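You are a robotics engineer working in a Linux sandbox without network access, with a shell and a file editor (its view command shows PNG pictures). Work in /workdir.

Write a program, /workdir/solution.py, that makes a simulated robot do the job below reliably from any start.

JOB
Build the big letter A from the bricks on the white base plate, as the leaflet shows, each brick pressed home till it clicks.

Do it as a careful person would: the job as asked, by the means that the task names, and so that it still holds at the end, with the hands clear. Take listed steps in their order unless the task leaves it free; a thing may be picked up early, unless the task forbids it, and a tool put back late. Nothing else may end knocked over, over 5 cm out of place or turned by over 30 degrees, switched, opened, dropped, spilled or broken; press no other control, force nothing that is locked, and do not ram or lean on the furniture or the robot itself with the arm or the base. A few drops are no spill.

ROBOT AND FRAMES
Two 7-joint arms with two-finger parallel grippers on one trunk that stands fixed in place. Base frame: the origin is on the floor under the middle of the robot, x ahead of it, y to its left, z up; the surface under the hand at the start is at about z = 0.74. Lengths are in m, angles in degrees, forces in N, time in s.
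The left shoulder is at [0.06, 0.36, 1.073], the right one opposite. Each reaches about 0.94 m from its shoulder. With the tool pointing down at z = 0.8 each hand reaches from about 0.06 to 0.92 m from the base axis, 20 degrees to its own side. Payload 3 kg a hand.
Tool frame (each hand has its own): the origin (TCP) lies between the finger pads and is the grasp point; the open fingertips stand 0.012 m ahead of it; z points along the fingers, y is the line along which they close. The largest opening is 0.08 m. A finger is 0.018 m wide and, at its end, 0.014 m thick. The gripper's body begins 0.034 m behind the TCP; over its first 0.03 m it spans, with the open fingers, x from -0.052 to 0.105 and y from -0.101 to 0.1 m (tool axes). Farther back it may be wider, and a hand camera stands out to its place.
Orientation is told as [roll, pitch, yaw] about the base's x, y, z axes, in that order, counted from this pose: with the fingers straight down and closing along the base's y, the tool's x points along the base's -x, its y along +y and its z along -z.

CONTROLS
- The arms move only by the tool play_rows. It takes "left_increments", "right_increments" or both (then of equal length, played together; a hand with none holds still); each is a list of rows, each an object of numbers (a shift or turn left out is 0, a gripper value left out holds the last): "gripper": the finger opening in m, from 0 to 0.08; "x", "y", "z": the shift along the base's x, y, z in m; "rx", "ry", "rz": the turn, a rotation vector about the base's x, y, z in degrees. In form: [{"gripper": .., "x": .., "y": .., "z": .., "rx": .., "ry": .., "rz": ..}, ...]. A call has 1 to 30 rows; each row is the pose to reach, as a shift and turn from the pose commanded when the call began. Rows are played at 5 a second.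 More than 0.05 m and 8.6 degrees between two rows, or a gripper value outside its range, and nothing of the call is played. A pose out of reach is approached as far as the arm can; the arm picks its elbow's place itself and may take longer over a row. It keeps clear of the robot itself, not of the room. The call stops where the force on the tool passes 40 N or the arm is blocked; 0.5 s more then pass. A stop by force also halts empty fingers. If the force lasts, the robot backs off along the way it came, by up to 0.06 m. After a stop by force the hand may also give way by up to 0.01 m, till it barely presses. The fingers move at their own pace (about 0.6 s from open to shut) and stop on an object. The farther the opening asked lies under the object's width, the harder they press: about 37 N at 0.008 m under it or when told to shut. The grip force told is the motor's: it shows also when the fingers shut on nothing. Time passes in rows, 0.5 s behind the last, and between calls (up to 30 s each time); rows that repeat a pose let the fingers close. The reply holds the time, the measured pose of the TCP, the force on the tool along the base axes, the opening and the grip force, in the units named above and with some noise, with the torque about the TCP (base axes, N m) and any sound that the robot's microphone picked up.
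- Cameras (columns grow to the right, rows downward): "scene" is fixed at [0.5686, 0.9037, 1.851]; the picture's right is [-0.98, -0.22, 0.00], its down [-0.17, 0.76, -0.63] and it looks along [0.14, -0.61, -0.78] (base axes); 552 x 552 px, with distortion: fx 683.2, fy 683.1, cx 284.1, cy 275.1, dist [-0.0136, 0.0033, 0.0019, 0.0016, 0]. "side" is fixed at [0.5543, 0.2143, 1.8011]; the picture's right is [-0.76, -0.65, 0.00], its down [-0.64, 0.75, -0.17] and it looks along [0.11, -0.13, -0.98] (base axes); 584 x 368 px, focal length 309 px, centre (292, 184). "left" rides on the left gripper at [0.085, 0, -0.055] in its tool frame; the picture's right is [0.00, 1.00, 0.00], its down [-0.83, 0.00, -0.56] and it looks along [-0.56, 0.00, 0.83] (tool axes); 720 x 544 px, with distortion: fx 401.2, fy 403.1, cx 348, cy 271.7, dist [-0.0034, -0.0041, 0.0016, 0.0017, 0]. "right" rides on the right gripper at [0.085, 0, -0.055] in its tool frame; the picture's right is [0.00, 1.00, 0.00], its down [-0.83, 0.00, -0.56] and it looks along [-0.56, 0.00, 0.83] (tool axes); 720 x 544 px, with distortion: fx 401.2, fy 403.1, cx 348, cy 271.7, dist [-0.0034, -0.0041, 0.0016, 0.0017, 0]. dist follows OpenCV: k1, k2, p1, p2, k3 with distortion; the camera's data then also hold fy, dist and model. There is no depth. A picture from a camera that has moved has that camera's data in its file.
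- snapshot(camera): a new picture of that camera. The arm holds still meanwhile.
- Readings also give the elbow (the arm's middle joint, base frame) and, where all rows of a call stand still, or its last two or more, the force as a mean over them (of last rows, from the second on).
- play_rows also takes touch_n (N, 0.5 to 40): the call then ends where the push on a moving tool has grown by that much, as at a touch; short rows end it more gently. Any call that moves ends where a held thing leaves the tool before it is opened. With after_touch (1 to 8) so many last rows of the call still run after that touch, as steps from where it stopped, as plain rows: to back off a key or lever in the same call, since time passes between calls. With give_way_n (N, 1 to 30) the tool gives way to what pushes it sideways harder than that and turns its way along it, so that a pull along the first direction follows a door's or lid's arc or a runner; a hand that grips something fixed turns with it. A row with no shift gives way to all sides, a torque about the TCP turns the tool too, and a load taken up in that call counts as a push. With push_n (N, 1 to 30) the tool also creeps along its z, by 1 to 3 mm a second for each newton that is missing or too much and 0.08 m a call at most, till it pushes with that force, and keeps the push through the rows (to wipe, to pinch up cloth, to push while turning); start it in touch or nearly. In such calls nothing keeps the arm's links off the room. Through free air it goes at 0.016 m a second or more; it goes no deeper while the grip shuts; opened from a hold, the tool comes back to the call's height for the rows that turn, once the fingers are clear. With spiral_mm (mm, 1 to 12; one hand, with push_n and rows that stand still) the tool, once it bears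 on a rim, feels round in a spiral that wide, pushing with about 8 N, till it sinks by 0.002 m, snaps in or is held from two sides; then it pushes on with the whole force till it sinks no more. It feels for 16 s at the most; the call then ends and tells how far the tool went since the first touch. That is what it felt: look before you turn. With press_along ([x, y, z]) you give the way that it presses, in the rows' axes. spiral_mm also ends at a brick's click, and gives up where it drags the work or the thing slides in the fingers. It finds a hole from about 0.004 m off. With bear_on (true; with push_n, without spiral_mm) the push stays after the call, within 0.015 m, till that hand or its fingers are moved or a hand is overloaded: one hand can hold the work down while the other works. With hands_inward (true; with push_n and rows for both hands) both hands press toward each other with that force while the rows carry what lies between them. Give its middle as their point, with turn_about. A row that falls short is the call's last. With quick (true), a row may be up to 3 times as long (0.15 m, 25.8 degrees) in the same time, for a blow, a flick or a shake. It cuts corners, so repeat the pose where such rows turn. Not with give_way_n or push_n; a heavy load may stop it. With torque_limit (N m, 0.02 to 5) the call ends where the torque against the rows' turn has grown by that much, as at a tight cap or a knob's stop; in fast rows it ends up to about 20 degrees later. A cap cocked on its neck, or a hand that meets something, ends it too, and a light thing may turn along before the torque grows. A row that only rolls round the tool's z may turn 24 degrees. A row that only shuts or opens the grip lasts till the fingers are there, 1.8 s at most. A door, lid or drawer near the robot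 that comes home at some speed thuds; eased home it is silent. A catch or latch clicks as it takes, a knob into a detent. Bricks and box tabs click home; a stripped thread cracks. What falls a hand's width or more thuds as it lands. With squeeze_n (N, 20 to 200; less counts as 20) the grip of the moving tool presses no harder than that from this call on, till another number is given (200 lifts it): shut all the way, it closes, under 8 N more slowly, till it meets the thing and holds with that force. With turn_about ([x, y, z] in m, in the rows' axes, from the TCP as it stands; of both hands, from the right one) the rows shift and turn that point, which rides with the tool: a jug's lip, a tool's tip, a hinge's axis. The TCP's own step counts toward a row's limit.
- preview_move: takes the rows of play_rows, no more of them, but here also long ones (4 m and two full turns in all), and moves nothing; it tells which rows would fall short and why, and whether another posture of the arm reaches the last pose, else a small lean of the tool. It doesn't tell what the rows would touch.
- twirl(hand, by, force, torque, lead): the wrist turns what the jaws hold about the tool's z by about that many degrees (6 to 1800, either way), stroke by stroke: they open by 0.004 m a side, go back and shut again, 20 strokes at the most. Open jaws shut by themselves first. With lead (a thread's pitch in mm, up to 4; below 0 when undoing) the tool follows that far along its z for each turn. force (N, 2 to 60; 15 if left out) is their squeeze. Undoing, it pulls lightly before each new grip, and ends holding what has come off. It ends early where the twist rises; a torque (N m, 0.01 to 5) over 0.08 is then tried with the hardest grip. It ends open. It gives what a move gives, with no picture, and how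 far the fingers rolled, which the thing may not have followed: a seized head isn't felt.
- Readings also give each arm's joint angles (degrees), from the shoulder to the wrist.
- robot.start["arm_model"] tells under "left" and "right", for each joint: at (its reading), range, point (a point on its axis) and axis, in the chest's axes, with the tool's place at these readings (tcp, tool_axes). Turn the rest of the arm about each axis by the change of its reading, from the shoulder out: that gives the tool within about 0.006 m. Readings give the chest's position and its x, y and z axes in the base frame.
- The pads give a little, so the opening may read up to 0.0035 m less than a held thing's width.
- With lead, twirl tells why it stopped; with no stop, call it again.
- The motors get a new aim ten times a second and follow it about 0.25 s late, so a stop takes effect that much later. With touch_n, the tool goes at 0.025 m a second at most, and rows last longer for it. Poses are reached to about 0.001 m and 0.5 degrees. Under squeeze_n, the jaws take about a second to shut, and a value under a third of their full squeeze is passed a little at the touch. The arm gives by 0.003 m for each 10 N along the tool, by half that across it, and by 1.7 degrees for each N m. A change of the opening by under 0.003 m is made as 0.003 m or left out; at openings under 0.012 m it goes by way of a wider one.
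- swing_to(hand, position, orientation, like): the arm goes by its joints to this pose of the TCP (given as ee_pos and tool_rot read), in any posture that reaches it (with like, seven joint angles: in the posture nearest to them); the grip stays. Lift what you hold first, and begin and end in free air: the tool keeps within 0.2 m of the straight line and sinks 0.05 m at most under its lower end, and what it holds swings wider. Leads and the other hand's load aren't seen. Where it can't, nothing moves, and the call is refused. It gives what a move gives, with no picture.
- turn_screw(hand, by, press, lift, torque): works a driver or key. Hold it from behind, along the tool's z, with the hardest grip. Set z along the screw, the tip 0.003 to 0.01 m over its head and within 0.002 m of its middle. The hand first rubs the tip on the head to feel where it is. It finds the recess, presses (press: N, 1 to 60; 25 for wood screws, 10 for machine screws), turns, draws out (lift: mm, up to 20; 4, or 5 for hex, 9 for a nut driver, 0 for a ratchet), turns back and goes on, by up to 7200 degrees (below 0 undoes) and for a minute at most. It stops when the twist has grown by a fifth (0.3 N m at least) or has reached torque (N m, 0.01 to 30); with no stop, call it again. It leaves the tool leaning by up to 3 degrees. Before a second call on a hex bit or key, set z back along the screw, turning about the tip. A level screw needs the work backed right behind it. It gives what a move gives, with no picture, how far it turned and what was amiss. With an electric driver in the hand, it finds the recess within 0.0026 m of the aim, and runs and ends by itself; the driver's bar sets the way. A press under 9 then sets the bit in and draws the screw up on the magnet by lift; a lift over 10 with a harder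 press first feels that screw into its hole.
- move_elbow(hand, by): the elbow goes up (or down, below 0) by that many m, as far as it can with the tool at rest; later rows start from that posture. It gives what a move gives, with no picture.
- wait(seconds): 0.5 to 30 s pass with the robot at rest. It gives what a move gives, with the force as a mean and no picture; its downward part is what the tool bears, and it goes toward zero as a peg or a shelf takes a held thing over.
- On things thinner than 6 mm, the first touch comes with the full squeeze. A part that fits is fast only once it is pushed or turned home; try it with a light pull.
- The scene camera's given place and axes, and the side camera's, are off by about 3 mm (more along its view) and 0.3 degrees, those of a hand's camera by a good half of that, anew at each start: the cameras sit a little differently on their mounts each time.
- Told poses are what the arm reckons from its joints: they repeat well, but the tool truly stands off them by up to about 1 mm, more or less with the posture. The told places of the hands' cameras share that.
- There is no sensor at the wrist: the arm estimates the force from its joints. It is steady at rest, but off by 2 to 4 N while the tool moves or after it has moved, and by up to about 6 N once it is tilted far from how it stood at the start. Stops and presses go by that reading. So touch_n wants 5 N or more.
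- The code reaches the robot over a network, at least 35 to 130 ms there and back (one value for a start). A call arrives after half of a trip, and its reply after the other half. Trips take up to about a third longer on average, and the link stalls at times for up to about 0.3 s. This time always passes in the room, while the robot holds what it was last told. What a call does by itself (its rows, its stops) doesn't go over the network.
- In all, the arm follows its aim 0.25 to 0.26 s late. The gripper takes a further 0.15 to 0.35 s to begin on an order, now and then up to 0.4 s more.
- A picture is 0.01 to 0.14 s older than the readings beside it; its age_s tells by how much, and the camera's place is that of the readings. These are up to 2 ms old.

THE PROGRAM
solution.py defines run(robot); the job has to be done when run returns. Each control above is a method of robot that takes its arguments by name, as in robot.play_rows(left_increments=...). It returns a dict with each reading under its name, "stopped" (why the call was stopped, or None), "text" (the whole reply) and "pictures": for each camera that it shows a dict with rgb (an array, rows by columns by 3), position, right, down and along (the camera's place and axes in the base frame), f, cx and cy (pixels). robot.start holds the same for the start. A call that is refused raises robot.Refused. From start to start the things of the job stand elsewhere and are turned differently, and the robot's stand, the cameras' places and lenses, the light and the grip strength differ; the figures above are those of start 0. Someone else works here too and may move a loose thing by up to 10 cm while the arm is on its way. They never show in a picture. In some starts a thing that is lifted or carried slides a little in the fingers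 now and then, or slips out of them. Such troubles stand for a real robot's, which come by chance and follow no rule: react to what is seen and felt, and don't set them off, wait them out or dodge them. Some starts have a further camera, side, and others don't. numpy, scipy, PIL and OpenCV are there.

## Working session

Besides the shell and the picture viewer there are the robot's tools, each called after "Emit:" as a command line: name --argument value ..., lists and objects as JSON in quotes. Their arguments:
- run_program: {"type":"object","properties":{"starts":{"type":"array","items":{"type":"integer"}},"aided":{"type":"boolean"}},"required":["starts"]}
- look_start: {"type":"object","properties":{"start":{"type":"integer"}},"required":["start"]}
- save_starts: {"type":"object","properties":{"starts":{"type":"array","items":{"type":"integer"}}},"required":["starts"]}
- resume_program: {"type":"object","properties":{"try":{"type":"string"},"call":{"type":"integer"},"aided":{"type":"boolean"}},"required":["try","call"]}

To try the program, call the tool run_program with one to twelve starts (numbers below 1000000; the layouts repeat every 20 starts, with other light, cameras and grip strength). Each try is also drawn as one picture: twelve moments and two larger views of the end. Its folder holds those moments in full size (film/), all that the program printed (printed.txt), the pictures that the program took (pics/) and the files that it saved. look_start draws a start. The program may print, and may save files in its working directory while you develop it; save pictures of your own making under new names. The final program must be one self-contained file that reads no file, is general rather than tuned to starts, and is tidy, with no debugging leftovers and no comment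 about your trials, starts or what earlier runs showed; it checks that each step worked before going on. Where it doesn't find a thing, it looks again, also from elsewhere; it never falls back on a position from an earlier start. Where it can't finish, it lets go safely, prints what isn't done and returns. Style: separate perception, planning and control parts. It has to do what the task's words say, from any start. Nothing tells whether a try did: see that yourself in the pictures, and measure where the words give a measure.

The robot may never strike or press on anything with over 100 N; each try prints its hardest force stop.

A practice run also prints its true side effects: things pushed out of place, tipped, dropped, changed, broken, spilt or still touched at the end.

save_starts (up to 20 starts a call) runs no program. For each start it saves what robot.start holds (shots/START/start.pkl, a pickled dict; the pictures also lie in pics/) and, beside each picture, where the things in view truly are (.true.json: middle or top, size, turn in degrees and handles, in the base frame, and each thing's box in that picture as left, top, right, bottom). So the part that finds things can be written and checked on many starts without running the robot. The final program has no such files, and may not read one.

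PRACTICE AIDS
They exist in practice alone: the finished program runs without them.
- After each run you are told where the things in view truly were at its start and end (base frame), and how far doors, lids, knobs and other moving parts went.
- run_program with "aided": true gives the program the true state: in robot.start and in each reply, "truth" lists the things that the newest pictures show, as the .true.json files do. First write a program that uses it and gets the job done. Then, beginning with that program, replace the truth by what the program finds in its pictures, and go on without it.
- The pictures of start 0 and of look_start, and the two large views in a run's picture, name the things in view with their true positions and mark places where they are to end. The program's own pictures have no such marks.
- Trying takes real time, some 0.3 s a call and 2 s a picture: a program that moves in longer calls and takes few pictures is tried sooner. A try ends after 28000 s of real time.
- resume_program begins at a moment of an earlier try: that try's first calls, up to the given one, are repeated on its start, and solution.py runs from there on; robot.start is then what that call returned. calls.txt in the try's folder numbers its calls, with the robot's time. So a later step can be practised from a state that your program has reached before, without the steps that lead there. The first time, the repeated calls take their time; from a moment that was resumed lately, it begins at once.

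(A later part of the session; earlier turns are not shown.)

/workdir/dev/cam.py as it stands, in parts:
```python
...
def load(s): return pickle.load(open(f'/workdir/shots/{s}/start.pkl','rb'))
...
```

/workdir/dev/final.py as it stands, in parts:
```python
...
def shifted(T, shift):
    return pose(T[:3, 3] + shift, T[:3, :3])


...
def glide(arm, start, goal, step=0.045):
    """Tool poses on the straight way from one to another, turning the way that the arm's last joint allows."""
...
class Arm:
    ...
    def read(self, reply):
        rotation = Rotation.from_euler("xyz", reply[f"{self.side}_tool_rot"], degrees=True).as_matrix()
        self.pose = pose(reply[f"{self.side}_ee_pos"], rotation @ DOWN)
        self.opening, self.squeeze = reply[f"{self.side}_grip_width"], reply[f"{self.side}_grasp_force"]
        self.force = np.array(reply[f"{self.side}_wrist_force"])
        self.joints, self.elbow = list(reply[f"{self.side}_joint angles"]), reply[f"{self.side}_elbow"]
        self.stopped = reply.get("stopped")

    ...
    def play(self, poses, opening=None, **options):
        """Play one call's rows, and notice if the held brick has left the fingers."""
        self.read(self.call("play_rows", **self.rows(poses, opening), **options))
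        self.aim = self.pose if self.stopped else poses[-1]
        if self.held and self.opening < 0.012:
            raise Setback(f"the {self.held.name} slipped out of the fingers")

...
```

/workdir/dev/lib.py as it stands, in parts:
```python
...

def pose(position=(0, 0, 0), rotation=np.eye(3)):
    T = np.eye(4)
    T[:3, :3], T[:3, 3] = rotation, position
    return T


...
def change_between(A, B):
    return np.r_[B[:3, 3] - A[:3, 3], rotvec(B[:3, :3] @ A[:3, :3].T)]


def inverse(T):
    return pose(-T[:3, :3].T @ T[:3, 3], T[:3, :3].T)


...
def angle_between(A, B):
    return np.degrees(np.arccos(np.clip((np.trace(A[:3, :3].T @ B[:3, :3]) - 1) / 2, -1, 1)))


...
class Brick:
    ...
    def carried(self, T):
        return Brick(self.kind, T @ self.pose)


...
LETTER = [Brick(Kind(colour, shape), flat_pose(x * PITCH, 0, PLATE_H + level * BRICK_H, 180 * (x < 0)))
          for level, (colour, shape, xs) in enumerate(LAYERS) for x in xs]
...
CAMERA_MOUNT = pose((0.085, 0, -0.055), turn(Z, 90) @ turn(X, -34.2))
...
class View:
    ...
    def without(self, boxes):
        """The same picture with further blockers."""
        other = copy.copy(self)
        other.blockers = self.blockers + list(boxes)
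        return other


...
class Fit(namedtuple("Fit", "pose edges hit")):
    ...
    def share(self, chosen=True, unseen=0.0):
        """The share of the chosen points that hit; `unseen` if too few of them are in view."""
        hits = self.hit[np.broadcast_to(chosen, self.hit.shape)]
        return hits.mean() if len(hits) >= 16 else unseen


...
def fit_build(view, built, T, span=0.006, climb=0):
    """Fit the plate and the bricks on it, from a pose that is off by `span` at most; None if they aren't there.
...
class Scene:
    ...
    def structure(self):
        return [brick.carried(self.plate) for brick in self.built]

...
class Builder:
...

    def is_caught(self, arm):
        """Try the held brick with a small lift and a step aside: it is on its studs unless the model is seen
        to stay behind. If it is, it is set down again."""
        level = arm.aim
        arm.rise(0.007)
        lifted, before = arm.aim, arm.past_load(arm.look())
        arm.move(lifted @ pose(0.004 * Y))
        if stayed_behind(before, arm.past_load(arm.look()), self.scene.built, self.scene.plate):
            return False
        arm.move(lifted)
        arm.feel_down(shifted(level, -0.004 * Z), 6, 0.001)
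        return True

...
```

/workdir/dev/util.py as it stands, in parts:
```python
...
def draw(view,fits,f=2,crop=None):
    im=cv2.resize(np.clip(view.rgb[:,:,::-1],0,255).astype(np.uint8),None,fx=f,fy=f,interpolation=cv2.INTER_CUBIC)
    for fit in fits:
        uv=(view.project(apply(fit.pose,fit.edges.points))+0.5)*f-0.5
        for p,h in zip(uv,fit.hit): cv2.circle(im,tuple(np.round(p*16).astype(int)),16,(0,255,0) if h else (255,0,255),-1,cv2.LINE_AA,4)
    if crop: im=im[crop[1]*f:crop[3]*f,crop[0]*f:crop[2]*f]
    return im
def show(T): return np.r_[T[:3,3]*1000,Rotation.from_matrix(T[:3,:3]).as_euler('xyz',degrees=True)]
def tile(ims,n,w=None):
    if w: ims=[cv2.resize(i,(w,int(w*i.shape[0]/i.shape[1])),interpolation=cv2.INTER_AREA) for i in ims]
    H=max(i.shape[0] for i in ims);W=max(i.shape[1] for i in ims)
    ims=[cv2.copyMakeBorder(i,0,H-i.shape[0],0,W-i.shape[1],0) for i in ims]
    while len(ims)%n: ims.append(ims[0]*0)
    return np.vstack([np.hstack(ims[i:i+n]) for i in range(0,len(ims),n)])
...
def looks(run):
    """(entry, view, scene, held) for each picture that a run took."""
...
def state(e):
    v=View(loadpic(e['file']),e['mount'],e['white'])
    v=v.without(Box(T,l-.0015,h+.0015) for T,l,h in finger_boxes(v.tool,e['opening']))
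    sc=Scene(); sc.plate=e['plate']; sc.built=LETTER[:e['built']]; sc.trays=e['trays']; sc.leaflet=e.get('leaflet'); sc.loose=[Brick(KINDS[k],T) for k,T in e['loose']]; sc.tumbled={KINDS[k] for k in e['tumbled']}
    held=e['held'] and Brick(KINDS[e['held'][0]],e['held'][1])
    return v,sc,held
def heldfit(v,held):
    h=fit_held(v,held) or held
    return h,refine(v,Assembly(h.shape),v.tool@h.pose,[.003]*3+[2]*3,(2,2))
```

```bash
cd /workdir; cat dev/src/30_find.py
```

```text
# ============================================================ perception: finding things

TUMBLED_GRADE = 0.22    # the least grade of fit for a brick that may have fallen over


def mount_of(view):
    """A hand camera's true pose in the tool's frame, from the look of the open pads; None if that is unclear."""
    shifts = grid(np.arange(-7, 7.1), np.arange(-6, 6.1), np.arange(-6, 6.1, 1.5)) / 1000
    guess = best_guess(view, Pads(), view.tool, [shifted(view.tool, view.pose[:3, :3] @ s) for s in shifts], 3)
    fit = refine(view, Pads(), guess, [0.005] * 3 + [0.1] * 3, (4, 3, 3, 2, 2))
    return inverse(fit.pose) @ view.pose if fit.share() > 0.7 else None


def white_of(view):
    """The colour that the bright, nearly grey things (trays, plate, leaflet) have in a picture."""
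    rgb = view.rgb[::3, ::3].reshape(-1, 3)
    rgb = rgb[(rgb.max(1) < 250) & (rgb.min(1) > 0.75 * np.median(rgb))]
    red, blue = np.log(rgb[:, 0] / rgb[:, 1]), np.log(rgb[:, 2] / rgb[:, 1])
    grey = rgb[(np.abs(red - 0.025) < 0.11) & (np.abs(blue + 0.05) < 0.11)]
    return np.median(grey / grey[:, 1:2], 0) if len(grey) > 300 else np.ones(3)


def upright(shape):
    return headings(shape, [-Z])


def fallen(shape):
    return headings(shape, shape.bases[1:])


def leaning(shape):
    """Rotations of a brick that lies partly on something."""
    near = [swing(Z, base) @ turn(Z, way) @ turn(X, angle) @ Z
            for base in shape.bases for angle, step in ((14, 90), (30, 45)) for way in range(0, 360, step)]
    return headings(shape, near, 1.5)


def headings(shape, bases, coarse=1.0):
    """Rotations that lay a shape on one of these faces, all round, in steps that move its end by 4 mm."""
    count = int(2 * np.pi * np.linalg.norm(shape.high[:2]) / 0.004 / coarse)
    yaws = Rotation.from_euler("z", np.arange(count) * 2 * np.pi / count).as_matrix()
    return [R for base in bases
            for R in yaws[:count // len(shape.turns) if abs(base[2]) == 1 else count] @ swing(base, -Z)]


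def silhouette_guesses(view, votes, blob, floor, shape, rotations, count):
    """The poses on a floor at which a shape's outline covers the most votes about a blob, with their scores."""
    cell, level = 0.0016, floor + 0.012
    extent = view.on_level(np.argwhere(blob)[::7, ::-1], level)[:, :2]
    low, high = extent.min(0) - 0.035, extent.max(0) + 0.035
    blurred = cv2.GaussianBlur(votes, (0, 0), 0.4 * cell / view.pixel_size(np.r_[extent[0], level]))
    patch = sample(blurred, view.project(raster(low, high, cell, level)))
    pixel, scored = np.argwhere(blob).mean(0)[::-1], []
    for R in rotations:
        height = apply(shape.resting(R, floor * Z), shape.centre)[2]
        T = shape.resting(R, np.r_[view.on_level(pixel, height)[:2], floor])
        outline = (view.through(apply(T, shape.hull), level)[:, :2] - low) / cell
        corner = outline.min(0)
        template = np.zeros(np.ceil(outline.max(0) - corner + 1).astype(int)[::-1], np.float32)
        if np.all(np.less(template.shape, patch.shape)):
            cv2.fillConvexPoly(template, cv2.convexHull(np.round(8 * (outline - corner)).astype(np.int32)), 1, shift=3)
            _, score, _, at = cv2.minMaxLoc(cv2.matchTemplate(patch, template, cv2.TM_CCORR))
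            nearness = (view.eye[2] - height) / (view.eye[2] - level)
            scored.append((score, shifted(T, np.r_[at - corner, 0] * cell * nearness)))
    guesses = []
    for score, T in sorted(scored, key=lambda entry: -entry[0]):
        if len(guesses) < count and score > 0 and all(angle_between(T, other) > 14 for _, other in guesses):
            guesses.append((score, T))
    return guesses


def colour_share(view, brick, besides=None, unseen=0.0):
    """How much of what a picture shows at a brick's place, outside another one's outline, has its colour."""
    points = apply(brick.pose, brick.shape.inside)
    if besides:
        back, (_, low, high) = inverse(besides.pose), besides.box
        points = points[~behind_boxes(apply(back, 2 * points - view.eye), apply(back, view.eye), [low], [high])]
    columns, rows = np.round(view.project(points[view.shows(points)])).astype(int).T
    return view.masks[brick.kind.colour][rows, columns].mean() if len(rows) > 10 else unseen


def recounted(view, kind, fit):
    """The studs look alike, so a brick's fit may be off by whole ones. This is the fit so many studs farther
    along as both the ends of its colour and its edges speak for; mostly the same one."""
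    brick = Brick(kind, fit.pose)
    half = colour_share(view, brick) / 2
    rivals = [Brick(kind, fit.pose @ pose(studs * PITCH * X)) for studs in (-1, 1, -2, 2)]
    fits = [refine(view, Assembly(kind.shape), rival.pose, [0.002] * 3 + [1] * 3, (3, 2, 2)) for rival in rivals
            if colour_share(view, rival, brick, half) > colour_share(view, brick, rival, half) + 0.25]
    return max([fit] + fits, key=Fit.share)


def fit_brick(view, kind, T, lean=3.0, least_in_view=0.4):
    """Fit a brick near the pose T. Returns it with a grade up to 0.75; above 0 the picture shows it there."""
    model, span = Assembly(kind.shape), 0.3 * kind.shape.high[0]
    if not view.shows(Brick(kind, T).hull, 10).all():   # without its ends, the next stud would fit as well
        span = min(span, 0.45 * PITCH)
    shifts = grid(np.arange(-span, span + 1e-4, 0.0015), (-0.0015, 0, 0.0015), [0])
    guesses = [shifted(T, shift) for shift in shifts @ T[:3, :3].T * (1, 1, 0)]
    T = best_guess(view, model, T, guesses, max(1.5, 0.001 / view.pixel_size(T[:3, 3])))
    reach = np.clip(0.003 / view.pixel_size(T[:3, 3]), 4, 9)
    fit = refine(view, model, T, (0.01, 0.01, 0.004, lean, lean, 10), (reach, reach, 0.7 * reach, 3, 2, 2))
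    if fit.share() > 0.5:
        fit = recounted(view, kind, fit)
    brick = Brick(kind, fit.pose)
    in_view = view.shows(brick.hull).mean()
    body, holes = fit.share(fit.edges.kinds != HOLE), fit.share(fit.edges.kinds == HOLE, unseen=0.6)
    if in_view < least_in_view or holes < 0.3 or not TABLE_Z - 0.008 < brick.foot < Brick(kind, T).foot + 0.035:
        return brick, -1.0
    return brick, body + 0.5 * holes + colour_share(view, brick) - 1.75 - 0.3 * (1 - in_view)


def explain_blob(view, votes, blob, floors, kinds, tumbled):
    """The brick that fits a patch of colour best, or None. Only tumbled bricks may lie other than upright;
    as they have so many poses, they must fit better, cover the patch, and rest on a floor."""
    best, best_grade = None, TUMBLED_GRADE * tumbled
    for attitudes, count, lean in ((upright, 4, 3.0), (fallen, 30, 6.0), (leaning, 30, 12.0))[:3 if tumbled else 1]:
        for floor in floors:
            guesses = [(score, kind, T) for kind in kinds for score, T in
                       silhouette_guesses(view, votes, blob, floor, kind.shape, attitudes(kind.shape), count)]
            least = 0.6 * max([score for score, _, _ in guesses], default=0)
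            for score, kind, T in guesses:
                brick, grade = fit_brick(view, kind, T, lean, 0.65) if score >= least else (None, 0)
                if tumbled and grade > best_grade:
                    grade -= 0.6 * np.mean(~view.silhouette([brick.hull], 3)[blob])
                    grade -= max(abs(brick.foot - floor) - 0.008, 0) / 0.03
                if grade > best_grade:
                    best, best_grade = brick, grade
        if best_grade > (0.55 if attitudes is upright else 0.45):
            break
    return best


def floors_behind(view, blob, bricks):
    """The heights of what a blob's brick may lie on: the table, and the uppermost bricks right behind it."""
    pixels = np.argwhere(blob)[::23, ::-1]

    def behind(brick):
        points = apply(inverse(brick.pose), view.on_level(pixels, brick.top + 0.012))
        return np.any(np.all(np.abs(points[:, :2]) < brick.shape.high[:2] + 0.004, 1))

    tops = {round(brick.top, 2): brick.top for brick in bricks if brick.top < view.eye[2] - 0.05 and behind(brick)}
    return [TABLE_Z + 0.004] + sorted(tops.values())[-3:]


def is_new(brick, known, apart=0.015):
    return all(np.linalg.norm(brick.middle - other.middle) > apart for other in known)


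def find_bricks(view, known, kinds=KINDS, tumbled=False):
    """The loose bricks of these kinds that a picture shows whole, besides the known ones."""
    unclear = view.coloured | view.hidden()
    found = []
    for colour in dict.fromkeys(kind.colour for kind in kinds):
        untried = np.ones_like(unclear)
        while True:
            same = [brick.hull for brick in known + found if brick.kind.colour == colour]
            mask = view.masks[colour] & ~view.silhouette(same, 3)
            blob = largest_blob(view, mask & untried)
            if blob is None:
                break
            votes = np.where(mask, 1.0, np.where(unclear, -0.2, -1.0)).astype(np.float32)
            floors = floors_behind(view, blob, known if tumbled else [])
            brick = explain_blob(view, votes, blob, floors, [kind for kind in kinds if kind.colour == colour], tumbled)
            if brick and is_new(brick, known + found):
                found.append(brick)
            else:
                untried &= ~blob
    return found


def largest_blob(view, mask):
    """The largest patch of a mask that is big and thick enough for a brick and not cut off, or None."""
    _, labels, stats, middles = cv2.connectedComponentsWithStats(
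        cv2.morphologyEx(mask.astype(np.uint8), cv2.MORPH_OPEN, np.ones((5, 5), np.uint8)))
    for i in 1 + np.argsort(-stats[1:, cv2.CC_STAT_AREA]):
        spot = view.on_level(middles[i], TABLE_Z)
        area = stats[i, cv2.CC_STAT_AREA] * view.pixel_size(spot) ** 2
        whole = np.all(stats[i, :2] > 0) and np.all(stats[i, :2] + stats[i, 2:4] < view.size)
        if whole and unit(spot - view.eye)[2] < -0.4 and 0.0003 < area < 0.03:
            return labels == i
    return None


def fit_build(view, built, T, span=0.006, climb=0):
    """Fit the plate and the bricks on it, from a pose that is off by `span` at most; None if they aren't there.
    The studs look alike, so it may climb so many studs farther, as long as fewer edges are amiss there."""
    model, slack = Assembly(PLATE, built), (0.01, 0.01, 0.003, 0.5, 0.5, 5)
    step = 3 * view.pixel_size(T[:3, 3])
    shifts = np.arange(-span, span + step / 2, step)
    nearest = apply(inverse(T), view.on_level(view.c, TABLE_Z)).clip(PLATE.low, PLATE.high)
    guesses = [nudged(T, change, nearest) for change in grid(shifts, shifts, [0], [0], [0], np.arange(-3, 3.1))]
    fit = refine(view, model, best_guess(view, model, T, guesses, 2), slack)
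    for _ in range(climb if fit.share() > 0.4 else 0):
        rival = max((refine(view, model, fit.pose @ pose(PITCH * way), slack, (3, 2, 2)) for way in (X, -X, Y, -Y)),
                    key=Fit.share)
        if rival.share() < fit.share() + 0.02:
            break
        fit = rival
    plate, outline = fit.edges.parts == 0, fit.edges.kinds == OUTLINE
    good = fit.share() > 0.55 and fit.share(~plate, 1.0) > 0.4 and fit.share(plate & outline, 1.0) > 0.3
    return fit if good and fit.hit.sum() > 120 else None


def stayed_behind(before, after, built, T):
    """Whether the plate and its bricks kept their place in the room while the camera moved between two
    pictures, rather than their place in the picture. False also if that is unclear."""
    edges = Assembly(PLATE, built).edges(before, T)
    pixels, _, normals = trace(before, T, edges)
    points = apply(T, edges.points)
    shown = after.shows(points)
    if shown.sum() < 20:
        return False

    def across(view, at):
        profiles = sample(np.log(view.rgb + 15), at[shown, None] + np.arange(-4, 4.1)[:, None] * normals[shown, None])
        return profiles - profiles.mean(1, keepdims=True)

    carried, stayed = (np.abs(across(before, pixels) - across(after, at)).mean()
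                       for at in (pixels, after.project(points)))
    return stayed < 0.9 * carried


def paleness(view):
    """A picture of votes: 1 for white and grey, -1 for wood, 0 for what is coloured or hidden."""
    pale = np.clip((0.14 - view.saturation) / 0.05, -1, 1)
    return cv2.blur(np.where(view.coloured | view.hidden(), 0, pale), (3, 3))


def pale_rectangles(view, size, yaws):
    """Poses on the table at which a pale rectangle (half its length and width, its height) stands out
    from the wood around it, the best first."""
    cell, ring_width = 0.003, 0.012
    points = raster((0.2, -0.65), (1.05, 0.65), cell, TABLE_Z + size[2])
    votes = sample(paleness(view), view.project(points))
    count = int((np.linalg.norm(size[:2]) + 2 * ring_width) / cell)
    offsets = np.stack(np.meshgrid(*[np.arange(-count, count + 1) * cell] * 2), -1)
    scores = []
    for yaw in yaws:
        outside = (np.abs(offsets @ turn(Z, yaw)[:2, :2]) - size[:2]).max(-1)
        inner, ring = (outside < 0) & (outside > -0.05), (outside >= 0) & (outside < ring_width)
        scores.append(cv2.filter2D(votes, -1, (inner / inner.sum() - ring / ring.sum()).astype(np.float32)))
    best, yaw_at = np.max(scores, 0), yaws[np.argmax(scores, 0)]
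    while best.max() > 0:
        at = np.unravel_index(best.argmax(), best.shape)
        yield flat_pose(*points[at][:2], TABLE_Z, yaw_at[at])
        best[np.linalg.norm(points - points[at], axis=-1) < size[1]] = 0


def find_build(view, built, last=None):
    """Look for the plate with the bricks on it where it last was, and all over a picture; None if it isn't there."""
    fits = [] if last is None else [fit_build(view, built, last, climb=6)]
    for guess in itertools.islice(pale_rectangles(view, PLATE.high, np.arange(0, 180, 3)), 5):
        if any(fit and fit.share() > 0.88 for fit in fits):
            break
        fits += [fit_build(view, built, guess @ half, 0.008, climb=6) for half in PLATE.turns]
    return max((fit for fit in fits if fit and fit.share() > 0.75), key=Fit.share, default=None)


def find_trays(view):
    """The poses of the trays whose rim a picture shows nearly all round."""
    guesses = itertools.islice(pale_rectangles(view, TRAY, np.arange(-44, 45, 2)), 2)
    slack = (0.01, 0.01, 0.002, 0.2, 0.2, 3)
    fits = [refine(view, Border(TRAY), guess, slack, (6, 5, 4, 3, 2, 2)) for guess in guesses]
    return [fit.pose for fit in fits if fit.share() > 0.85 and fit.hit.sum() > 90]


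def find_leaflet(view, plate):
    """The pose of the leaflet behind the plate, if a picture shows its lower edge and one of its sides; else None."""
    model, votes = Border(LEAFLET), paleness(view)
    outwards = 0.01 * np.cross(model.tangents, Z)
    feet = raster(plate[:2, 3] + (0.08, -0.2), plate[:2, 3] + (0.36, 0.2), 0.008, TABLE_Z).reshape(-1, 1, 3)
    stands = [flat_pose(0, 0, 0, yaw) @ LEAFLET_STAND for yaw in range(-36, 37, 2)]
    inside, outside = (np.array([sample(votes, view.project(feet + apply(stand, points[::2]))) for stand in stands])
                       for points in (model.points - outwards, model.points + outwards))
    scores = np.sum(np.minimum(inside, -outside) + 0.3 * (inside - outside), -1)
    stand, foot = np.unravel_index(scores.argmax(), scores.shape)
    guess = shifted(stands[stand], feet[foot, 0])
    fit = refine(view, model, guess, (0.01, 0.01, 0.001, 0.5, 0.5, 3), (12, 9, 6, 4, 3, 2))
    lower_edge = fit.edges.parts == 1
    sides = fit.hit[~lower_edge]
    return fit.pose if fit.share(lower_edge) > 0.8 and sides.sum() >= max(8, 0.6 * len(sides)) else None


def fit_held(view, held):
    """The held brick in the tool's frame as the picture shows it, from where it should be; None if unclear.
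    Between the pads it can slide along them and swivel about the closing line; of the poses that fit
    about equally well, the one that has changed least is taken."""
    model, expected = Assembly(held.shape), view.tool @ held.pose
    x, y, z = view.tool[:3, :3].T
    grip = apply(inverse(held.pose), np.zeros(3))

    def slid(span, step, swivel, give):
        T, shifts = nudged(expected, np.r_[0, 0, 0, swivel * y], grip), np.arange(-span, span + 1e-6, step)
        T = best_guess(view, model, T, [shifted(T, a * x + b * z) for a, b in grid(shifts, shifts)], 4)
        return refine(view, model, T, [0.003] * 3 + [give] * 3, (6, 4, 3, 2, 2, 2))

    def choice(fits):
        fit = next(fit for fit in fits if fit.share() >= max(map(Fit.share, fits)) - 0.06)
        fit = recounted(view, held.kind, fit)
        good = fit.share() > 0.55 and fit.share() + fit.share(fit.edges.kinds == HOLE, 1.0) > 1.1
        return Brick(held.kind, inverse(view.tool) @ fit.pose) if good else None

    near = [slid(0.003, 0.001, 0, give) for give in (0.1, 2)]
    return choice(near) or choice([slid(0.014, 0.002, swivel, 2) for swivel in sorted(range(-45, 46, 3), key=abs)])


class Scene:
    """What is known of the table: the plate's pose, the bricks built on it (in its frame), the loose ones,
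    the trays and the leaflet."""

    def __init__(self):
        self.plate, self.built, self.loose, self.trays, self.leaflet = None, [], [], [], None
        self.certain = False    # the plate was last seen as a whole
        self.felt = []          # boxes where the fingers met something that no picture explains
        self.tumbled = set()    # the kinds of which a brick may lie other than upright

    def structure(self):
        return [brick.carried(self.plate) for brick in self.built]

    def leaflet_boxes(self):
        return [] if self.leaflet is None else [Box(self.leaflet, -LEAFLET - 0.005, LEAFLET + 0.005)]

    def obstacles(self, besides=None):
        boxes = [brick.box for brick in self.structure() + self.loose if brick is not besides] + self.felt
        boxes += [box for tray in self.trays for box in rim_boxes(tray)] + self.leaflet_boxes()
        return boxes + ([] if self.plate is None else [PLATE.box(self.plate)])

    def on_model(self, brick):
        """Whether a loose brick lies on the plate or the bricks on it, or right beside them."""
        return gap(brick.box, [PLATE.box(self.plate)] + [other.box for other in self.structure()]) < 0.01

    def floor_at(self, point):
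        inside = any(np.all(np.abs(apply(inverse(tray), point))[:2] < TRAY[:2]) for tray in self.trays)
        return TABLE_Z + TRAY_FLOOR * inside

    def surplus(self, kind):
        """How many more bricks of a kind are known than the letter has."""
        known, needed = ([brick.kind for brick in bricks].count(kind) for bricks in (self.built + self.loose, LETTER))
        return known - needed

    def missing(self):
        return [kind for kind in KINDS if self.surplus(kind) < 0]

    def see_trays(self, view):
        for seen in find_trays(view):
            tray = flat_pose(seen[0, 3], seen[1, 3], TABLE_Z, heading(seen[:, 0]))
            self.trays = [other for other in self.trays if distance(tray, other) > TRAY[0]] + [tray]

    def see_leaflet(self, view):
        if self.leaflet is None and self.plate is not None:
            pale_things = [Box(tray, -TRAY, TRAY) for tray in self.trays] + [PLATE.box(self.plate)]
            self.leaflet = find_leaflet(view.without(pale_things), self.plate)

    def see_bricks(self, view):
        """Follow the known bricks in a picture, forget those that are gone, and look for the missing ones."""
        view = view.without([brick.box for brick in self.structure()] + self.leaflet_boxes())
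        fresh, unseen, doubtful = [], [], []
        for brick in self.loose:
            part = view.without(other.box for other in self.loose if other is not brick)
            sight = brick.middle - view.eye
            if part.shows(brick.hull).mean() < 0.5 or (unit(sight)[2] > -0.45 and np.linalg.norm(sight) > 0.2):
                unseen.append(brick)
                continue
            fitted, grade = fit_brick(part, brick.kind, brick.pose)
            if grade > TUMBLED_GRADE * (brick.kind in self.tumbled):
                fresh.append(fitted)
            elif colour_share(part, brick) > 0.4:
                doubtful.append(brick)
        self.loose = fresh + unseen
        for kind in self.missing():
            if kind in self.tumbled:
                known = self.structure() + fresh + unseen
                fresh += find_bricks(view, known, [kind], tumbled=True) or self.on_next_seat(view, kind, known)
        fresh += find_bricks(view, self.structure() + fresh + unseen)
        self.loose = fresh + unseen + [brick for brick in doubtful if is_new(brick, fresh, 0.025)]
        for brick in self.loose[::-1]:
            if self.surplus(brick.kind) > 0:
                self.loose.remove(brick)

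    def on_next_seat(self, view, kind, known):
        """As a list, a brick that has fallen onto its own place, where it may not stand out by its colour."""
        slot = LETTER[min(len(self.built), len(LETTER) - 1)]
        if slot.kind != kind:
            return []
        brick, grade = fit_brick(view, kind, shifted(self.plate @ slot.pose, 0.003 * Z))
        return [brick] if grade > 1.6 * TUMBLED_GRADE and is_new(brick, known) else []

    def find_build(self, view):
        """Look for the plate with its bricks in a picture from afar; says whether it was seen."""
        fit = find_build(view.without(brick.box for brick in self.loose), self.built, self.plate)
        if fit:
            self.plate, self.certain = fit.pose, True
        return fit

    def follow_build(self, view):
        """Measure the plate's pose in a close picture. As that shows only a part of it, whose studs could be
        taken for others, the fit is None unless the plate lies much as it did."""
        view = view.without(brick.box for brick in self.loose)
        fit = fit_build(view, self.built, self.plate, climb=not self.certain)
        least_share, most_shift = (0.7, 0.006) if self.certain else (0.8, 0.003)
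        if not fit or fit.share() < least_share:
            return None
        if np.any(np.abs(change_between(self.plate, fit.pose)) > [most_shift] * 3 + [2] * 3):
            return None
        self.plate, self.certain = fit.pose, False
        return fit

    def shows_newest(self, view, fit):
        """Whether a picture, with the plate's fit in it, shows the brick that was built in last at its place."""
        *others, newest = self.structure()
        view = view.without(brick.box for brick in others)
        if not fit or fit.share(fit.edges.parts == len(self.built)) < 0.5 or colour_share(view, newest) < 0.4:
            return False
        alone = refine(view, Assembly(newest.shape), newest.pose, [0.001] * 3 + [0.5] * 3, (3, 2, 2))
        return recounted(view, newest.kind, alone) is alone
```

```bash
cd /workdir; cat dev/util.py | head -60; cat > dev/t45.py <<'E'
import glob,pickle,sys,numpy as np
sys.path.insert(0,'dev')
from lib import *
np.set_printoptions(precision=2,suppress=True,linewidth=200)
for f in sorted(glob.glob('runs/03[39]*/looks.pkl')):
    L=pickle.load(open(f,'rb'))
    for side in('left','right'):
        l=[x for x in L if x['side']==side and x['mount'] is not None]
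        if not l: continue
        m=change_between(CAMERA_MOUNT,l[-1]['mount'])
        h=[x['held'][1] for x in l if x['by']=='is_caught' or x['by']=='set_on']
        ys=[ (H@np.r_[0,0,0.018,1])[1]*1000 for H in h]
        print(f[5:17],side[0],m[:3]*1000,m[3:], 'y %.2f'%np.median(ys) if ys else '', l[-1]['white'])
E
python dev/t45.py
```

```text
import sys,json,pickle,glob,os
sys.path.insert(0,'/workdir/dev')
from lib import *
np.set_printoptions(precision=2,suppress=True,linewidth=200)
def loadpic(path):
    p=json.load(open(path.replace('.png','.json'))); p['rgb']=cv2.imread(path)[:,:,::-1].copy(); return p
def shape_of(name):
    return PLATE if 'plate' in name else SLOPE if 'sloped' in name else SHORT if 'three' in name else MIDDLE if 'six' in name else LONG
def truth_pose(t):
    return flat_pose(t['centre'][0],t['centre'][1],t['foot_top_z'][0],t['yaw'])
def draw(view,fits,f=2,crop=None):
    im=cv2.resize(np.clip(view.rgb[:,:,::-1],0,255).astype(np.uint8),None,fx=f,fy=f,interpolation=cv2.INTER_CUBIC)
    for fit in fits:
        uv=(view.project(apply(fit.pose,fit.edges.points))+0.5)*f-0.5
        for p,h in zip(uv,fit.hit): cv2.circle(im,tuple(np.round(p*16).astype(int)),16,(0,255,0) if h else (255,0,255),-1,cv2.LINE_AA,4)
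    if crop: im=im[crop[1]*f:crop[3]*f,crop[0]*f:crop[2]*f]
    return im
def show(T): return np.r_[T[:3,3]*1000,Rotation.from_matrix(T[:3,:3]).as_euler('xyz',degrees=True)]
def tile(ims,n,w=None):
    if w: ims=[cv2.resize(i,(w,int(w*i.shape[0]/i.shape[1])),interpolation=cv2.INTER_AREA) for i in ims]
    H=max(i.shape[0] for i in ims);W=max(i.shape[1] for i in ims)
    ims=[cv2.copyMakeBorder(i,0,H-i.shape[0],0,W-i.shape[1],0) for i in ims]
    while len(ims)%n: ims.append(ims[0]*0)
    return np.vstack([np.hstack(ims[i:i+n]) for i in range(0,len(ims),n)])
def kind_of(name): return Kind(name.split()[0],shape_of(name))
def mkview(pic,w=0.08,cal=None):
    if cal is None:
        v=View(pic); o=mount_of(v); cal=(o if o is not None else CAMERA_MOUNT,white_of(v))
    v=View(pic,*cal); v.blockers=[Box(T,l-.002,h+.002) for T,l,h in finger_boxes(v.tool,w)]
    return v
def drawb(view,bricks,f=1):
    im=cv2.resize(np.clip(view.rgb[:,:,::-1],0,255).astype(np.uint8),None,fx=f,fy=f,interpolation=cv2.INTER_CUBIC)
    for b in bricks:
        e=Assembly(b.shape).edges(view,b.pose)
        for p in (view.project(apply(b.pose,e.points))+0.5)*f-0.5: cv2.circle(im,tuple(np.round(p*16).astype(int)),12,(0,255,0),-1,cv2.LINE_AA,4)
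    return im
def looks(run):
    """(entry, view, scene, held) for each picture that a run took."""
    L=pickle.load(open(f'/workdir/runs/{run}/looks.pkl','rb'))
    P=sorted((f for f in glob.glob(f'/workdir/runs/{run}/pics/*.png') if not os.path.basename(f).startswith('000_')),key=lambda f:int(os.path.basename(f).split('_')[0]))
    assert len(L)==len(P),(len(L),len(P))
    for i,(e,f) in enumerate(zip(L,P)):
        e['file']=f; e['i']=i
        later=[x for x in L[i:] if x['side']==e['side']]
        e['mount']=next((x['mount'] for x in later if x['mount'] is not None),CAMERA_MOUNT)
        e['white']=next((x['white'] for x in later if x['white'] is not None),np.ones(3))
    return L
def state(e):
    v=View(loadpic(e['file']),e['mount'],e['white'])
    v=v.without(Box(T,l-.0015,h+.0015) for T,l,h in finger_boxes(v.tool,e['opening']))
    sc=Scene(); sc.plate=e['plate']; sc.built=LETTER[:e['built']]; sc.trays=e['trays']; sc.leaflet=e.get('leaflet'); sc.loose=[Brick(KINDS[k],T) for k,T in e['loose']]; sc.tumbled={KINDS[k] for k in e['tumbled']}
    held=e['held'] and Brick(KINDS[e['held'][0]],e['held'][1])
    return v,sc,held
def heldfit(v,held):
    h=fit_held(v,held) or held
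    return h,refine(v,Assembly(h.shape),v.tool@h.pose,[.003]*3+[2]*3,(2,2))
033_start100 l [ 1.63  0.47 -2.6 ] [ 0.08  0.   -0.06] y -0.02 [1.09 1.   0.9 ]
033_start100 r [ 2.69  0.72 -1.04] [-0.07  0.    0.05] y -0.01 [1.06 1.   0.9 ]
033_start110 l [ 2.75 -0.11  0.36] [ 0.1   0.01 -0.06] y 0.01 [1.03 1.   0.95]
033_start110 r [ 0.25 -1.57 -1.68] [-0.06  0.    0.05] y -0.09 [1.01 1.   0.97]
033_start92/ l [-0.13 -0.59 -2.87] [ 0.03  0.01 -0.02] y 0.07 [1.07 1.   0.92]
033_start92/ r [-1.41  2.54  2.52] [-0.06  0.01  0.04] y -0.02 [1.02 1.   0.92]
033_start93/ l [-0.47  0.45  0.84] [-0.08 -0.    0.04] y 0.02 [1.05 1.   0.91]
033_start93/ r [ 2.59 -0.13 -1.02] [-0.09  0.    0.06] y -0.03 [1.06 1.   0.89]
033_start94/ l [-1.08 -0.    2.66] [ 0.03  0.01 -0.02] y -0.00 [1.02 1.   0.96]
033_start94/ r [-0.49  0.56 -0.84] [-0.08  0.    0.04] y 0.02 [1.04 1.   0.94]
033_start95/ l [ 2.27 -0.78 -2.89] [ 0.08  0.   -0.07] y 0.09 [1.03 1.   0.95]
033_start95/ r [-1.67 -0.38  0.88] [-0.06  0.01  0.04] y -0.06 [1.   1.   0.97]
033_start96/ l [0.95 1.01 1.66] [ 0.01  0.01 -0.01] y -0.04 [1.04 1.   0.93]
033_start96/ r [ 0.55  0.43 -1.74] [ 0.1   0.01 -0.06] y -0.13 [1.05 1.   0.93]
033_start97/ l [ 0.51  0.45 -4.15] [ 0.07  0.   -0.06] y -0.00 [1.12 1.   0.88]
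033_start97/ r [-2.54 -1.7   1.57] [-0.07  0.01  0.06] y -0.05 [1.06 1.   0.89]
033_start98/ l [-1.09  0.68  3.67] [ 0.12  0.   -0.07] y 0.05 [1.08 1.   0.9 ]
033_start98/ r [1.02 0.05 0.71] [ 0.05  0.01 -0.04] y -0.05 [1.09 1.   0.92]
033_start99/ l [ 1.62 -0.45 -2.43] [-0.01  0.    0.01] y -0.00 [1.08 1.   0.88]
033_start99/ r [ 0.15  2.14 -0.25] [ 0.08  0.01 -0.04] y 0.01 [1.07 1.   0.88]
039_start115 l [-0.93 -0.03 -0.68] [-0.09  0.    0.06] y 0.07 [1.05 1.   0.93]
039_start115 r [-3.03  0.01  0.33] [-0.06  0.01  0.04] y -0.02 [0.99 1.   0.97]
039_start116 l [-1.17 -0.75  2.41] [-0.04  0.    0.02] y 0.08 [1.08 1.   0.91]
039_start116 r [ 4.15 -0.32 -4.7 ] [ 0.04  0.   -0.03] y -0.00 [1.07 1.   0.93]
039_start135 l [ 0.95  2.05 -2.38] [ 0.12  0.   -0.08] y 0.09 [1.06 1.   0.9 ]
039_start135 r [-2.22  0.31  2.36] [-0.08  0.    0.03] y 0.01 [1.05 1.   0.92]
039_start136 l [ 1.42  1.71 -0.78] [-0.07  0.    0.03] y 0.05 [1.06 1.   0.91]
039_start136 r [-2.91  0.71  3.95] [-0.06  0.01  0.04] y -0.01 [1.01 1.   0.96]
```

```bash
cd /workdir/dev; export OMP_NUM_THREADS=1 OPENBLAS_NUM_THREADS=1; cat > t46.py <<'E'
from util import *
L=looks('039_start115')
S=[e for e in L if e['by']=='set_on']
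ims=[]
for e in S[:16]:
    v,sc,held=state(e)
    h,hf=heldfit(v.without(b.box for b in sc.structure()),held)
    vb=v.without([h.carried(v.tool).box])
    fb=fit_build(vb,sc.built,sc.plate,0.002)
    slot=LETTER[len(sc.built)]
    seat=fb.pose@slot.pose
    rel=inverse(v.tool)@fb.pose
    print(e['call'],e['side'][0],'held',show(h.pose),'%.2f'%hf.share(),'plate',show(fb.pose),'%.2f'%fb.share(),fb.hit.sum(), 'prior d',(fb.pose-sc.plate)[:3,3]*1000)
    if e['call'] in (S[4]['call'],S[11]['call']): ims.append(draw(v,[hf,fb],2,(130,100,560,544)))
cv2.imwrite('/tmp/a.png',tile(ims,2))
E
python t46.py
```

```text
29 r held [  -1.05   -0.01   18.88 -179.97   -0.19  179.96] 0.83 plate [567.93 -71.69 739.75   0.08   0.16 177.28] 0.92 684 prior d [-0.08 -0.23  0.07]
40 r held [  -1.17    0.01   18.91 -179.98   -0.27  179.98] 0.89 plate [567.98 -71.42 739.96   0.08   0.14 177.31] 0.93 677 prior d [0.08 0.29 0.38]
51 r held [  -1.15   -0.01   18.79 -179.99   -0.39 -180.  ] 0.84 plate [568.21 -71.48 739.83   0.06   0.15 177.31] 0.92 670 prior d [-0.15  0.01  0.24]
74 r held [  -0.45   -0.07   16.52  179.83   -0.77 -179.97] 0.87 plate [568.71 -71.19 739.91   0.02   0.17 177.29] 0.90 659 prior d [-0.14 -0.13 -0.15]
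97 r held [  -1.43   -0.     16.73 -179.93   -0.4   179.94] 0.88 plate [568.04 -71.29 739.66   0.11   0.18 177.33] 0.92 744 prior d [ 0.    0.25 -0.22]
108 r held [  -1.4     0.01   16.7  -179.92   -0.39  179.96] 0.93 plate [568.02 -71.06 739.87   0.06   0.19 177.34] 0.93 753 prior d [ 0.05  0.01 -0.03]
119 r held [  -1.33    0.01   16.58 -179.93   -0.51  179.96] 0.94 plate [568.39 -70.94 739.87   0.1    0.19 177.32] 0.94 759 prior d [ 0.02 -0.09  0.26]
130 r held [  -1.24    0.     16.45 -179.91   -0.63  179.95] 0.90 plate [568.49 -70.8  739.52   0.11   0.16 177.31] 0.91 737 prior d [ 0.02  0.4  -0.27]
141 r held [  -1.22    0.     16.34 -179.93   -0.7   179.95] 0.90 plate [568.61 -70.63 739.83   0.06   0.19 177.29] 0.91 742 prior d [-0.34  0.35 -0.03]
163 r held [  -0.69   -0.02   16.2  -179.94   -0.04 -179.87] 0.93 plate [567.23 -70.88 739.85  -0.02   0.22 177.32] 0.91 390 prior d [ 0.12 -0.03 -0.02]
174 r held [  -0.76   -0.02   16.19 -179.96   -0.18 -179.93] 0.89 plate [567.56 -70.74 739.73   0.01   0.06 177.26] 0.90 403 prior d [-0.01 -0.11 -0.44]
185 r held [  -0.73   -0.03   16.09 -179.99   -0.23 -179.95] 0.91 plate [567.7  -70.74 739.93  -0.01   0.16 177.23] 0.88 386 prior d [ 0.09  0.1  -0.15]
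209 r held [   7.39    0.02   17.53 -179.87    0.04 -179.92] 0.80 plate [567.61 -70.96 739.68   0.13   0.15 177.09] 0.93 693 prior d [ 0.33  0.02 -0.19]
220 r held [   7.4     0.02   17.53 -179.86   -0.   -179.92] 0.81 plate [567.43 -70.88 739.8    0.11   0.15 177.11] 0.90 675 prior d [-0.06  0.26 -0.15]
231 r held [   6.79   -0.03   19.62 -179.99    2.44 -179.9 ] 0.83 plate [567.48 -70.9  739.82   0.09   0.19 177.12] 0.96 662 prior d [-0.16  0.18  0.06]
242 r held [   6.65   -0.01   19.62 -179.97    3.14 -179.97] 0.97 plate [567.69 -70.54 739.9    0.16   0.18 177.15] 0.98 650 prior d [-0.05  0.41  0.02]
```

View /tmp/a.png

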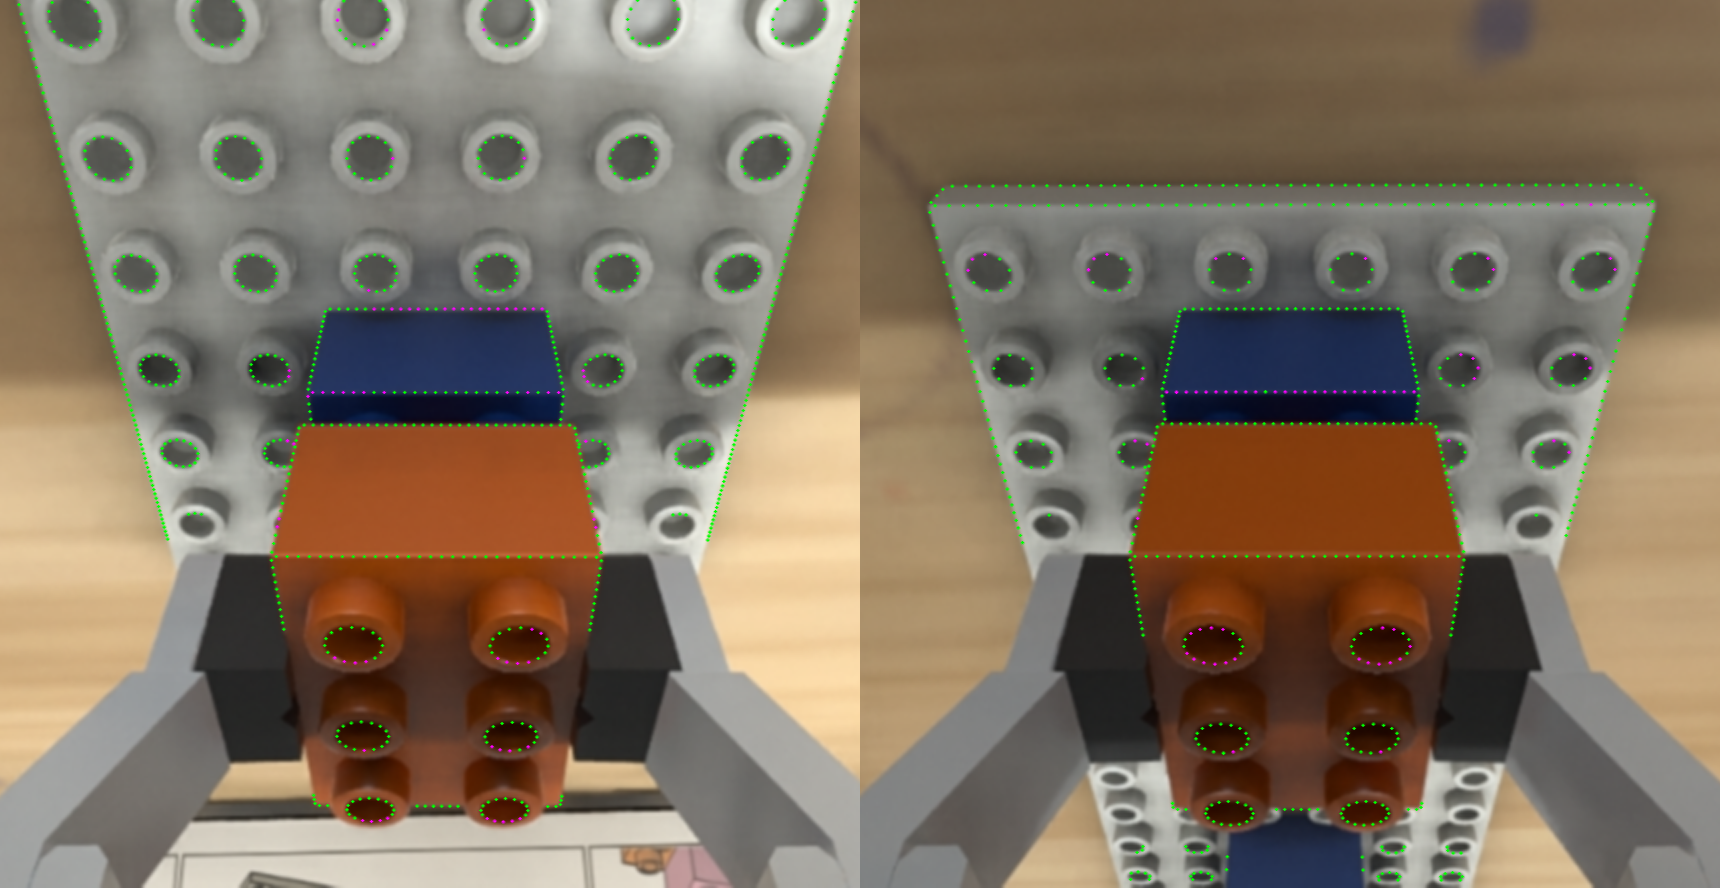

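```bash
cd /workdir/dev; export OMP_NUM_THREADS=1 OPENBLAS_NUM_THREADS=1; cat > t47.py <<'E'
from util import *
for run in sys.argv[1:]:
    L=looks(run); out={'left':[],'right':[]}
    for e in L:
        if e['by']!='set_on': continue
        p=json.load(open(e['file'].replace('.png','.json')))
        u,_,vt=np.linalg.svd(np.array([p[k] for k in("right","down","along")],float).T)
        tool=pose(p['position'],u@vt)@inverse(CAMERA_MOUNT)
        slot=LETTER[e['built']]
        if slot.shape.sloped: continue
        seats=[e['plate']@slot.pose@h@inverse(e['held'][1]) for h in slot.shape.turns]
        seat=min(seats,key=lambda s:angle_between(s,tool))
        held_goal=seat@e['held'][1]; held_is=tool@e['held'][1]
        d=(held_is-held_goal)[:3,3]; c=change_between(seat,tool)
        out[e['side']].append(np.r_[d@seat[:3,:3]*1000,d*1000,c[3:]])
    for s in out: print(run,s[0],np.median(out[s],0),np.std(out[s],0)[:2])
E
python t47.py 039_start115 039_start135 039_start136 039_start116 033_start92 033_start93 033_start94; sed -n 28,36p ../runs/039_start115/calls.txt | cut -c1-300
```

```text
039_start115 l [ 0.24 -0.04 -7.69  0.37 -0.01  7.7   0.    0.01  0.08] [0.4 0.2]
039_start115 r [ 1.26  0.27 -7.4  -1.2   0.35  7.41 -0.04 -0.04  0.02] [0.4  0.33]
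039_start135 l [ 0.19 -0.   -7.83 -0.2  -0.01  7.83  0.15 -0.02 -0.06] [0.21 0.23]
039_start135 r [ 0.07 -0.33 -7.64 -0.18 -0.52  7.64  0.07  0.01 -0.11] [0.23 0.58]
039_start136 l [-0.07 -0.28 -7.94 -0.34 -0.17  8.   -0.14 -0.05 -0.12] [1.02 0.21]
039_start136 r [ 0.57  0.05 -7.63  0.36 -0.33  7.63 -0.09  0.02 -0.07] [0.3  0.22]
039_start116 l [-0.17  0.4  -7.45 -0.07  0.4   7.62 -0.11  0.06  0.19] [0.92 0.26]
039_start116 r [ 0.03  0.33 -7.97 -0.26 -0.24  7.97 -0.03 -0.01 -0.02] [0.37 0.35]
033_start92 l [-0.14 -0.1  -7.83 -0.16 -0.1   7.83 -0.05 -0.01  0.05] [0.42 0.39]
033_start92 r [ 0.6   0.31 -7.38 -0.22 -0.57  7.38  0.03  0.02 -0.01] [0.39 0.26]
033_start93 l [ 0.13  0.1  -7.73 -0.16  0.18  7.74 -0.17 -0.07 -0.  ] [0.2  0.36]
033_start93 r [ 0.47 -0.   -7.95  0.39 -0.27  7.95 -0.01 -0.06  0.04] [0.4  0.41]
033_start94 l [ 0.11  0.54 -7.59  0.03  0.47  7.94  0.04 -0.2  -0.03] [1.67 0.27]
033_start94 r [ 0.02  0.16 -7.27 -0.28  0.03  7.38  0.08 -0.01 -0.09] [1.77 0.32]
28 36.0 s play_rows
29 36.0 s snapshot
30 37.0 s play_rows
31 39.7 s play_rows
32 40.7 s play_rows
33 41.5 s play_rows
34 41.5 s snapshot
35 42.3 s play_rows
36 42.4 s snapshot
```

```bash
cd /workdir; sed -n 22,29p runs/039_start115/calls.txt; cp dev/final.py solution.py; cat >> solution.py <<'E'


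def run(robot):
    robot.start.setdefault("arm_model", None)
    class A(Arm):
        def __init__(self, robot, side):
            self.robot, self.side, self.held, self.clicks = robot, side, None, 0
            self.read(robot.start); self.aim = self.pose
    arm = A(robot, "right")
    np.set_printoptions(precision=2, suppress=True)
    top = arm.aim
    def go(tag, *ws, extra=0):
        poses = []
        for s, g in zip((arm.aim,) + ws, ws):
            poses += poses[-1:] + glide(arm, s, g)
        arm.play(poses + poses[-1:] * extra)
        print(tag, len(poses), (arm.pose - arm.aim)[:3, 3] * 1000, change_between(arm.aim, arm.pose)[3:], arm.force)
    go("still", top)
    for k in range(2):
        go("down32", shifted(top, -0.012 * Z), shifted(top, -0.032 * Z))
        go("still", arm.aim)
        go("still", arm.aim, extra=4)
        go("down2", shifted(top, -0.034 * Z))
        go("still", arm.aim)
        go("x+1", shifted(arm.aim, 0.001 * X))
        go("x+1", shifted(arm.aim, 0.001 * X))
        go("x-1", shifted(arm.aim, -0.001 * X))
        go("x-1", shifted(arm.aim, -0.001 * X))
        go("y+1", shifted(arm.aim, 0.001 * Y))
        go("y-1", shifted(arm.aim, -0.001 * Y))
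        go("up", top)
        go("still", top, extra=4)
E
```

```text
22 27.0 s play_rows
23 28.7 s play_rows
24 30.4 s play_rows
25 30.4 s preview_move
26 34.3 s play_rows
27 34.3 s snapshot
28 36.0 s play_rows
29 36.0 s snapshot
```

Emit:
resume_program --try "039_start115" --call 27

```text
start 115: the program crashed; ended at 34 s after 0 calls; force stops 0; side effects: big a is still touched; picture: runs/040_start115/film.png
truly, at the start (base frame, m): white base plate middle [0.569, -0.073, 0.745], turned 177.0 degrees; blue two-by-three brick middle [0.58, -0.332, 0.757], turned -70.0 degrees; blue two-by-three brick middle [0.485, -0.23, 0.757], turned -91.0 degrees; orange two-by-three brick middle [0.524, -0.407, 0.757], turned -175.0 degrees; orange two-by-three brick middle [0.44, 0.369, 0.757], turned -96.0 degrees; red two-by-three brick middle [0.474, -0.312, 0.757], turned -99.0 degrees; red two-by-three brick middle [0.568, -0.242, 0.757], turned -91.0 degrees; green two-by-three brick middle [0.518, 0.202, 0.757], turned -87.0 degrees; green two-by-three brick middle [0.437, 0.287, 0.757], turned -87.0 degrees; yellow two-by-ten brick middle [0.606, 0.312, 0.757], turned -93.0 degrees; blue two-by-three brick middle [0.521, 0.283, 0.757], turned -92.0 degrees; blue two-by-three brick middle [0.524, 0.365, 0.757], turned -90.0 degrees; orange two-by-three brick middle [0.63, -0.415, 0.757], turned -104.0 degrees; orange two-by-three brick middle [0.463, -0.393, 0.757], turned -97.0 degrees; pink two-by-six brick middle [0.647, -0.286, 0.757], turned -101.0 degrees; pink two-by-two sloped brick middle [0.434, 0.205, 0.757], turned -87.0 degrees
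truly, at the end (base frame, m): white base plate middle [0.569, -0.073, 0.745], turned 177.0 degrees; blue two-by-three brick middle [0.58, -0.332, 0.757], turned -70.0 degrees; blue two-by-three brick middle [0.641, -0.078, 0.799], turned 177.0 degrees; orange two-by-three brick middle [0.524, -0.407, 0.757], turned -175.0 degrees; orange two-by-three brick middle [0.44, 0.369, 0.757], turned -96.0 degrees; red two-by-three brick middle [0.474, -0.312, 0.757], turned -99.0 degrees; red two-by-three brick middle [0.568, -0.242, 0.757], turned -91.0 degrees; green two-by-three brick middle [0.518, 0.202, 0.757], turned -87.0 degrees; green two-by-three brick middle [0.437, 0.287, 0.757], turned -87.0 degrees; yellow two-by-ten brick middle [0.606, 0.312, 0.757], turned -93.0 degrees; blue two-by-three brick middle [0.521, 0.283, 0.757], turned -92.0 degrees; blue two-by-three brick middle [0.524, 0.365, 0.757], turned -90.0 degrees; orange two-by-three brick middle [0.63, -0.415, 0.757], turned -104.0 degrees; orange two-by-three brick middle [0.463, -0.393, 0.757], turned -97.0 degrees; pink two-by-six brick middle [0.647, -0.286, 0.757], turned -101.0 degrees; pink two-by-two sloped brick middle [0.434, 0.205, 0.757], turned -87.0 degrees
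Traceback (most recent call last):
  File "solution.py", line 1809, in run
    go("still", top)
    ~~^^^^^^^^^^^^^^
  File "solution.py", line 1806, in go
    poses += poses[-1:] + glide(arm, s, g)
                          ~~~~~^^^^^^^^^^^
  File "solution.py", line 1172, in glide
    first, last = yaw_of(start), yaw_of(goal)
                  ~~~~~~^^^^^^^
  File "solution.py", line 1169, in yaw_of
    easy = heading(T[:3, 3] - arm.shoulder) + arm.middle_roll
                              ^^^^^^^^^^^^
AttributeError: 'A' object has no attribute 'shoulder'
```

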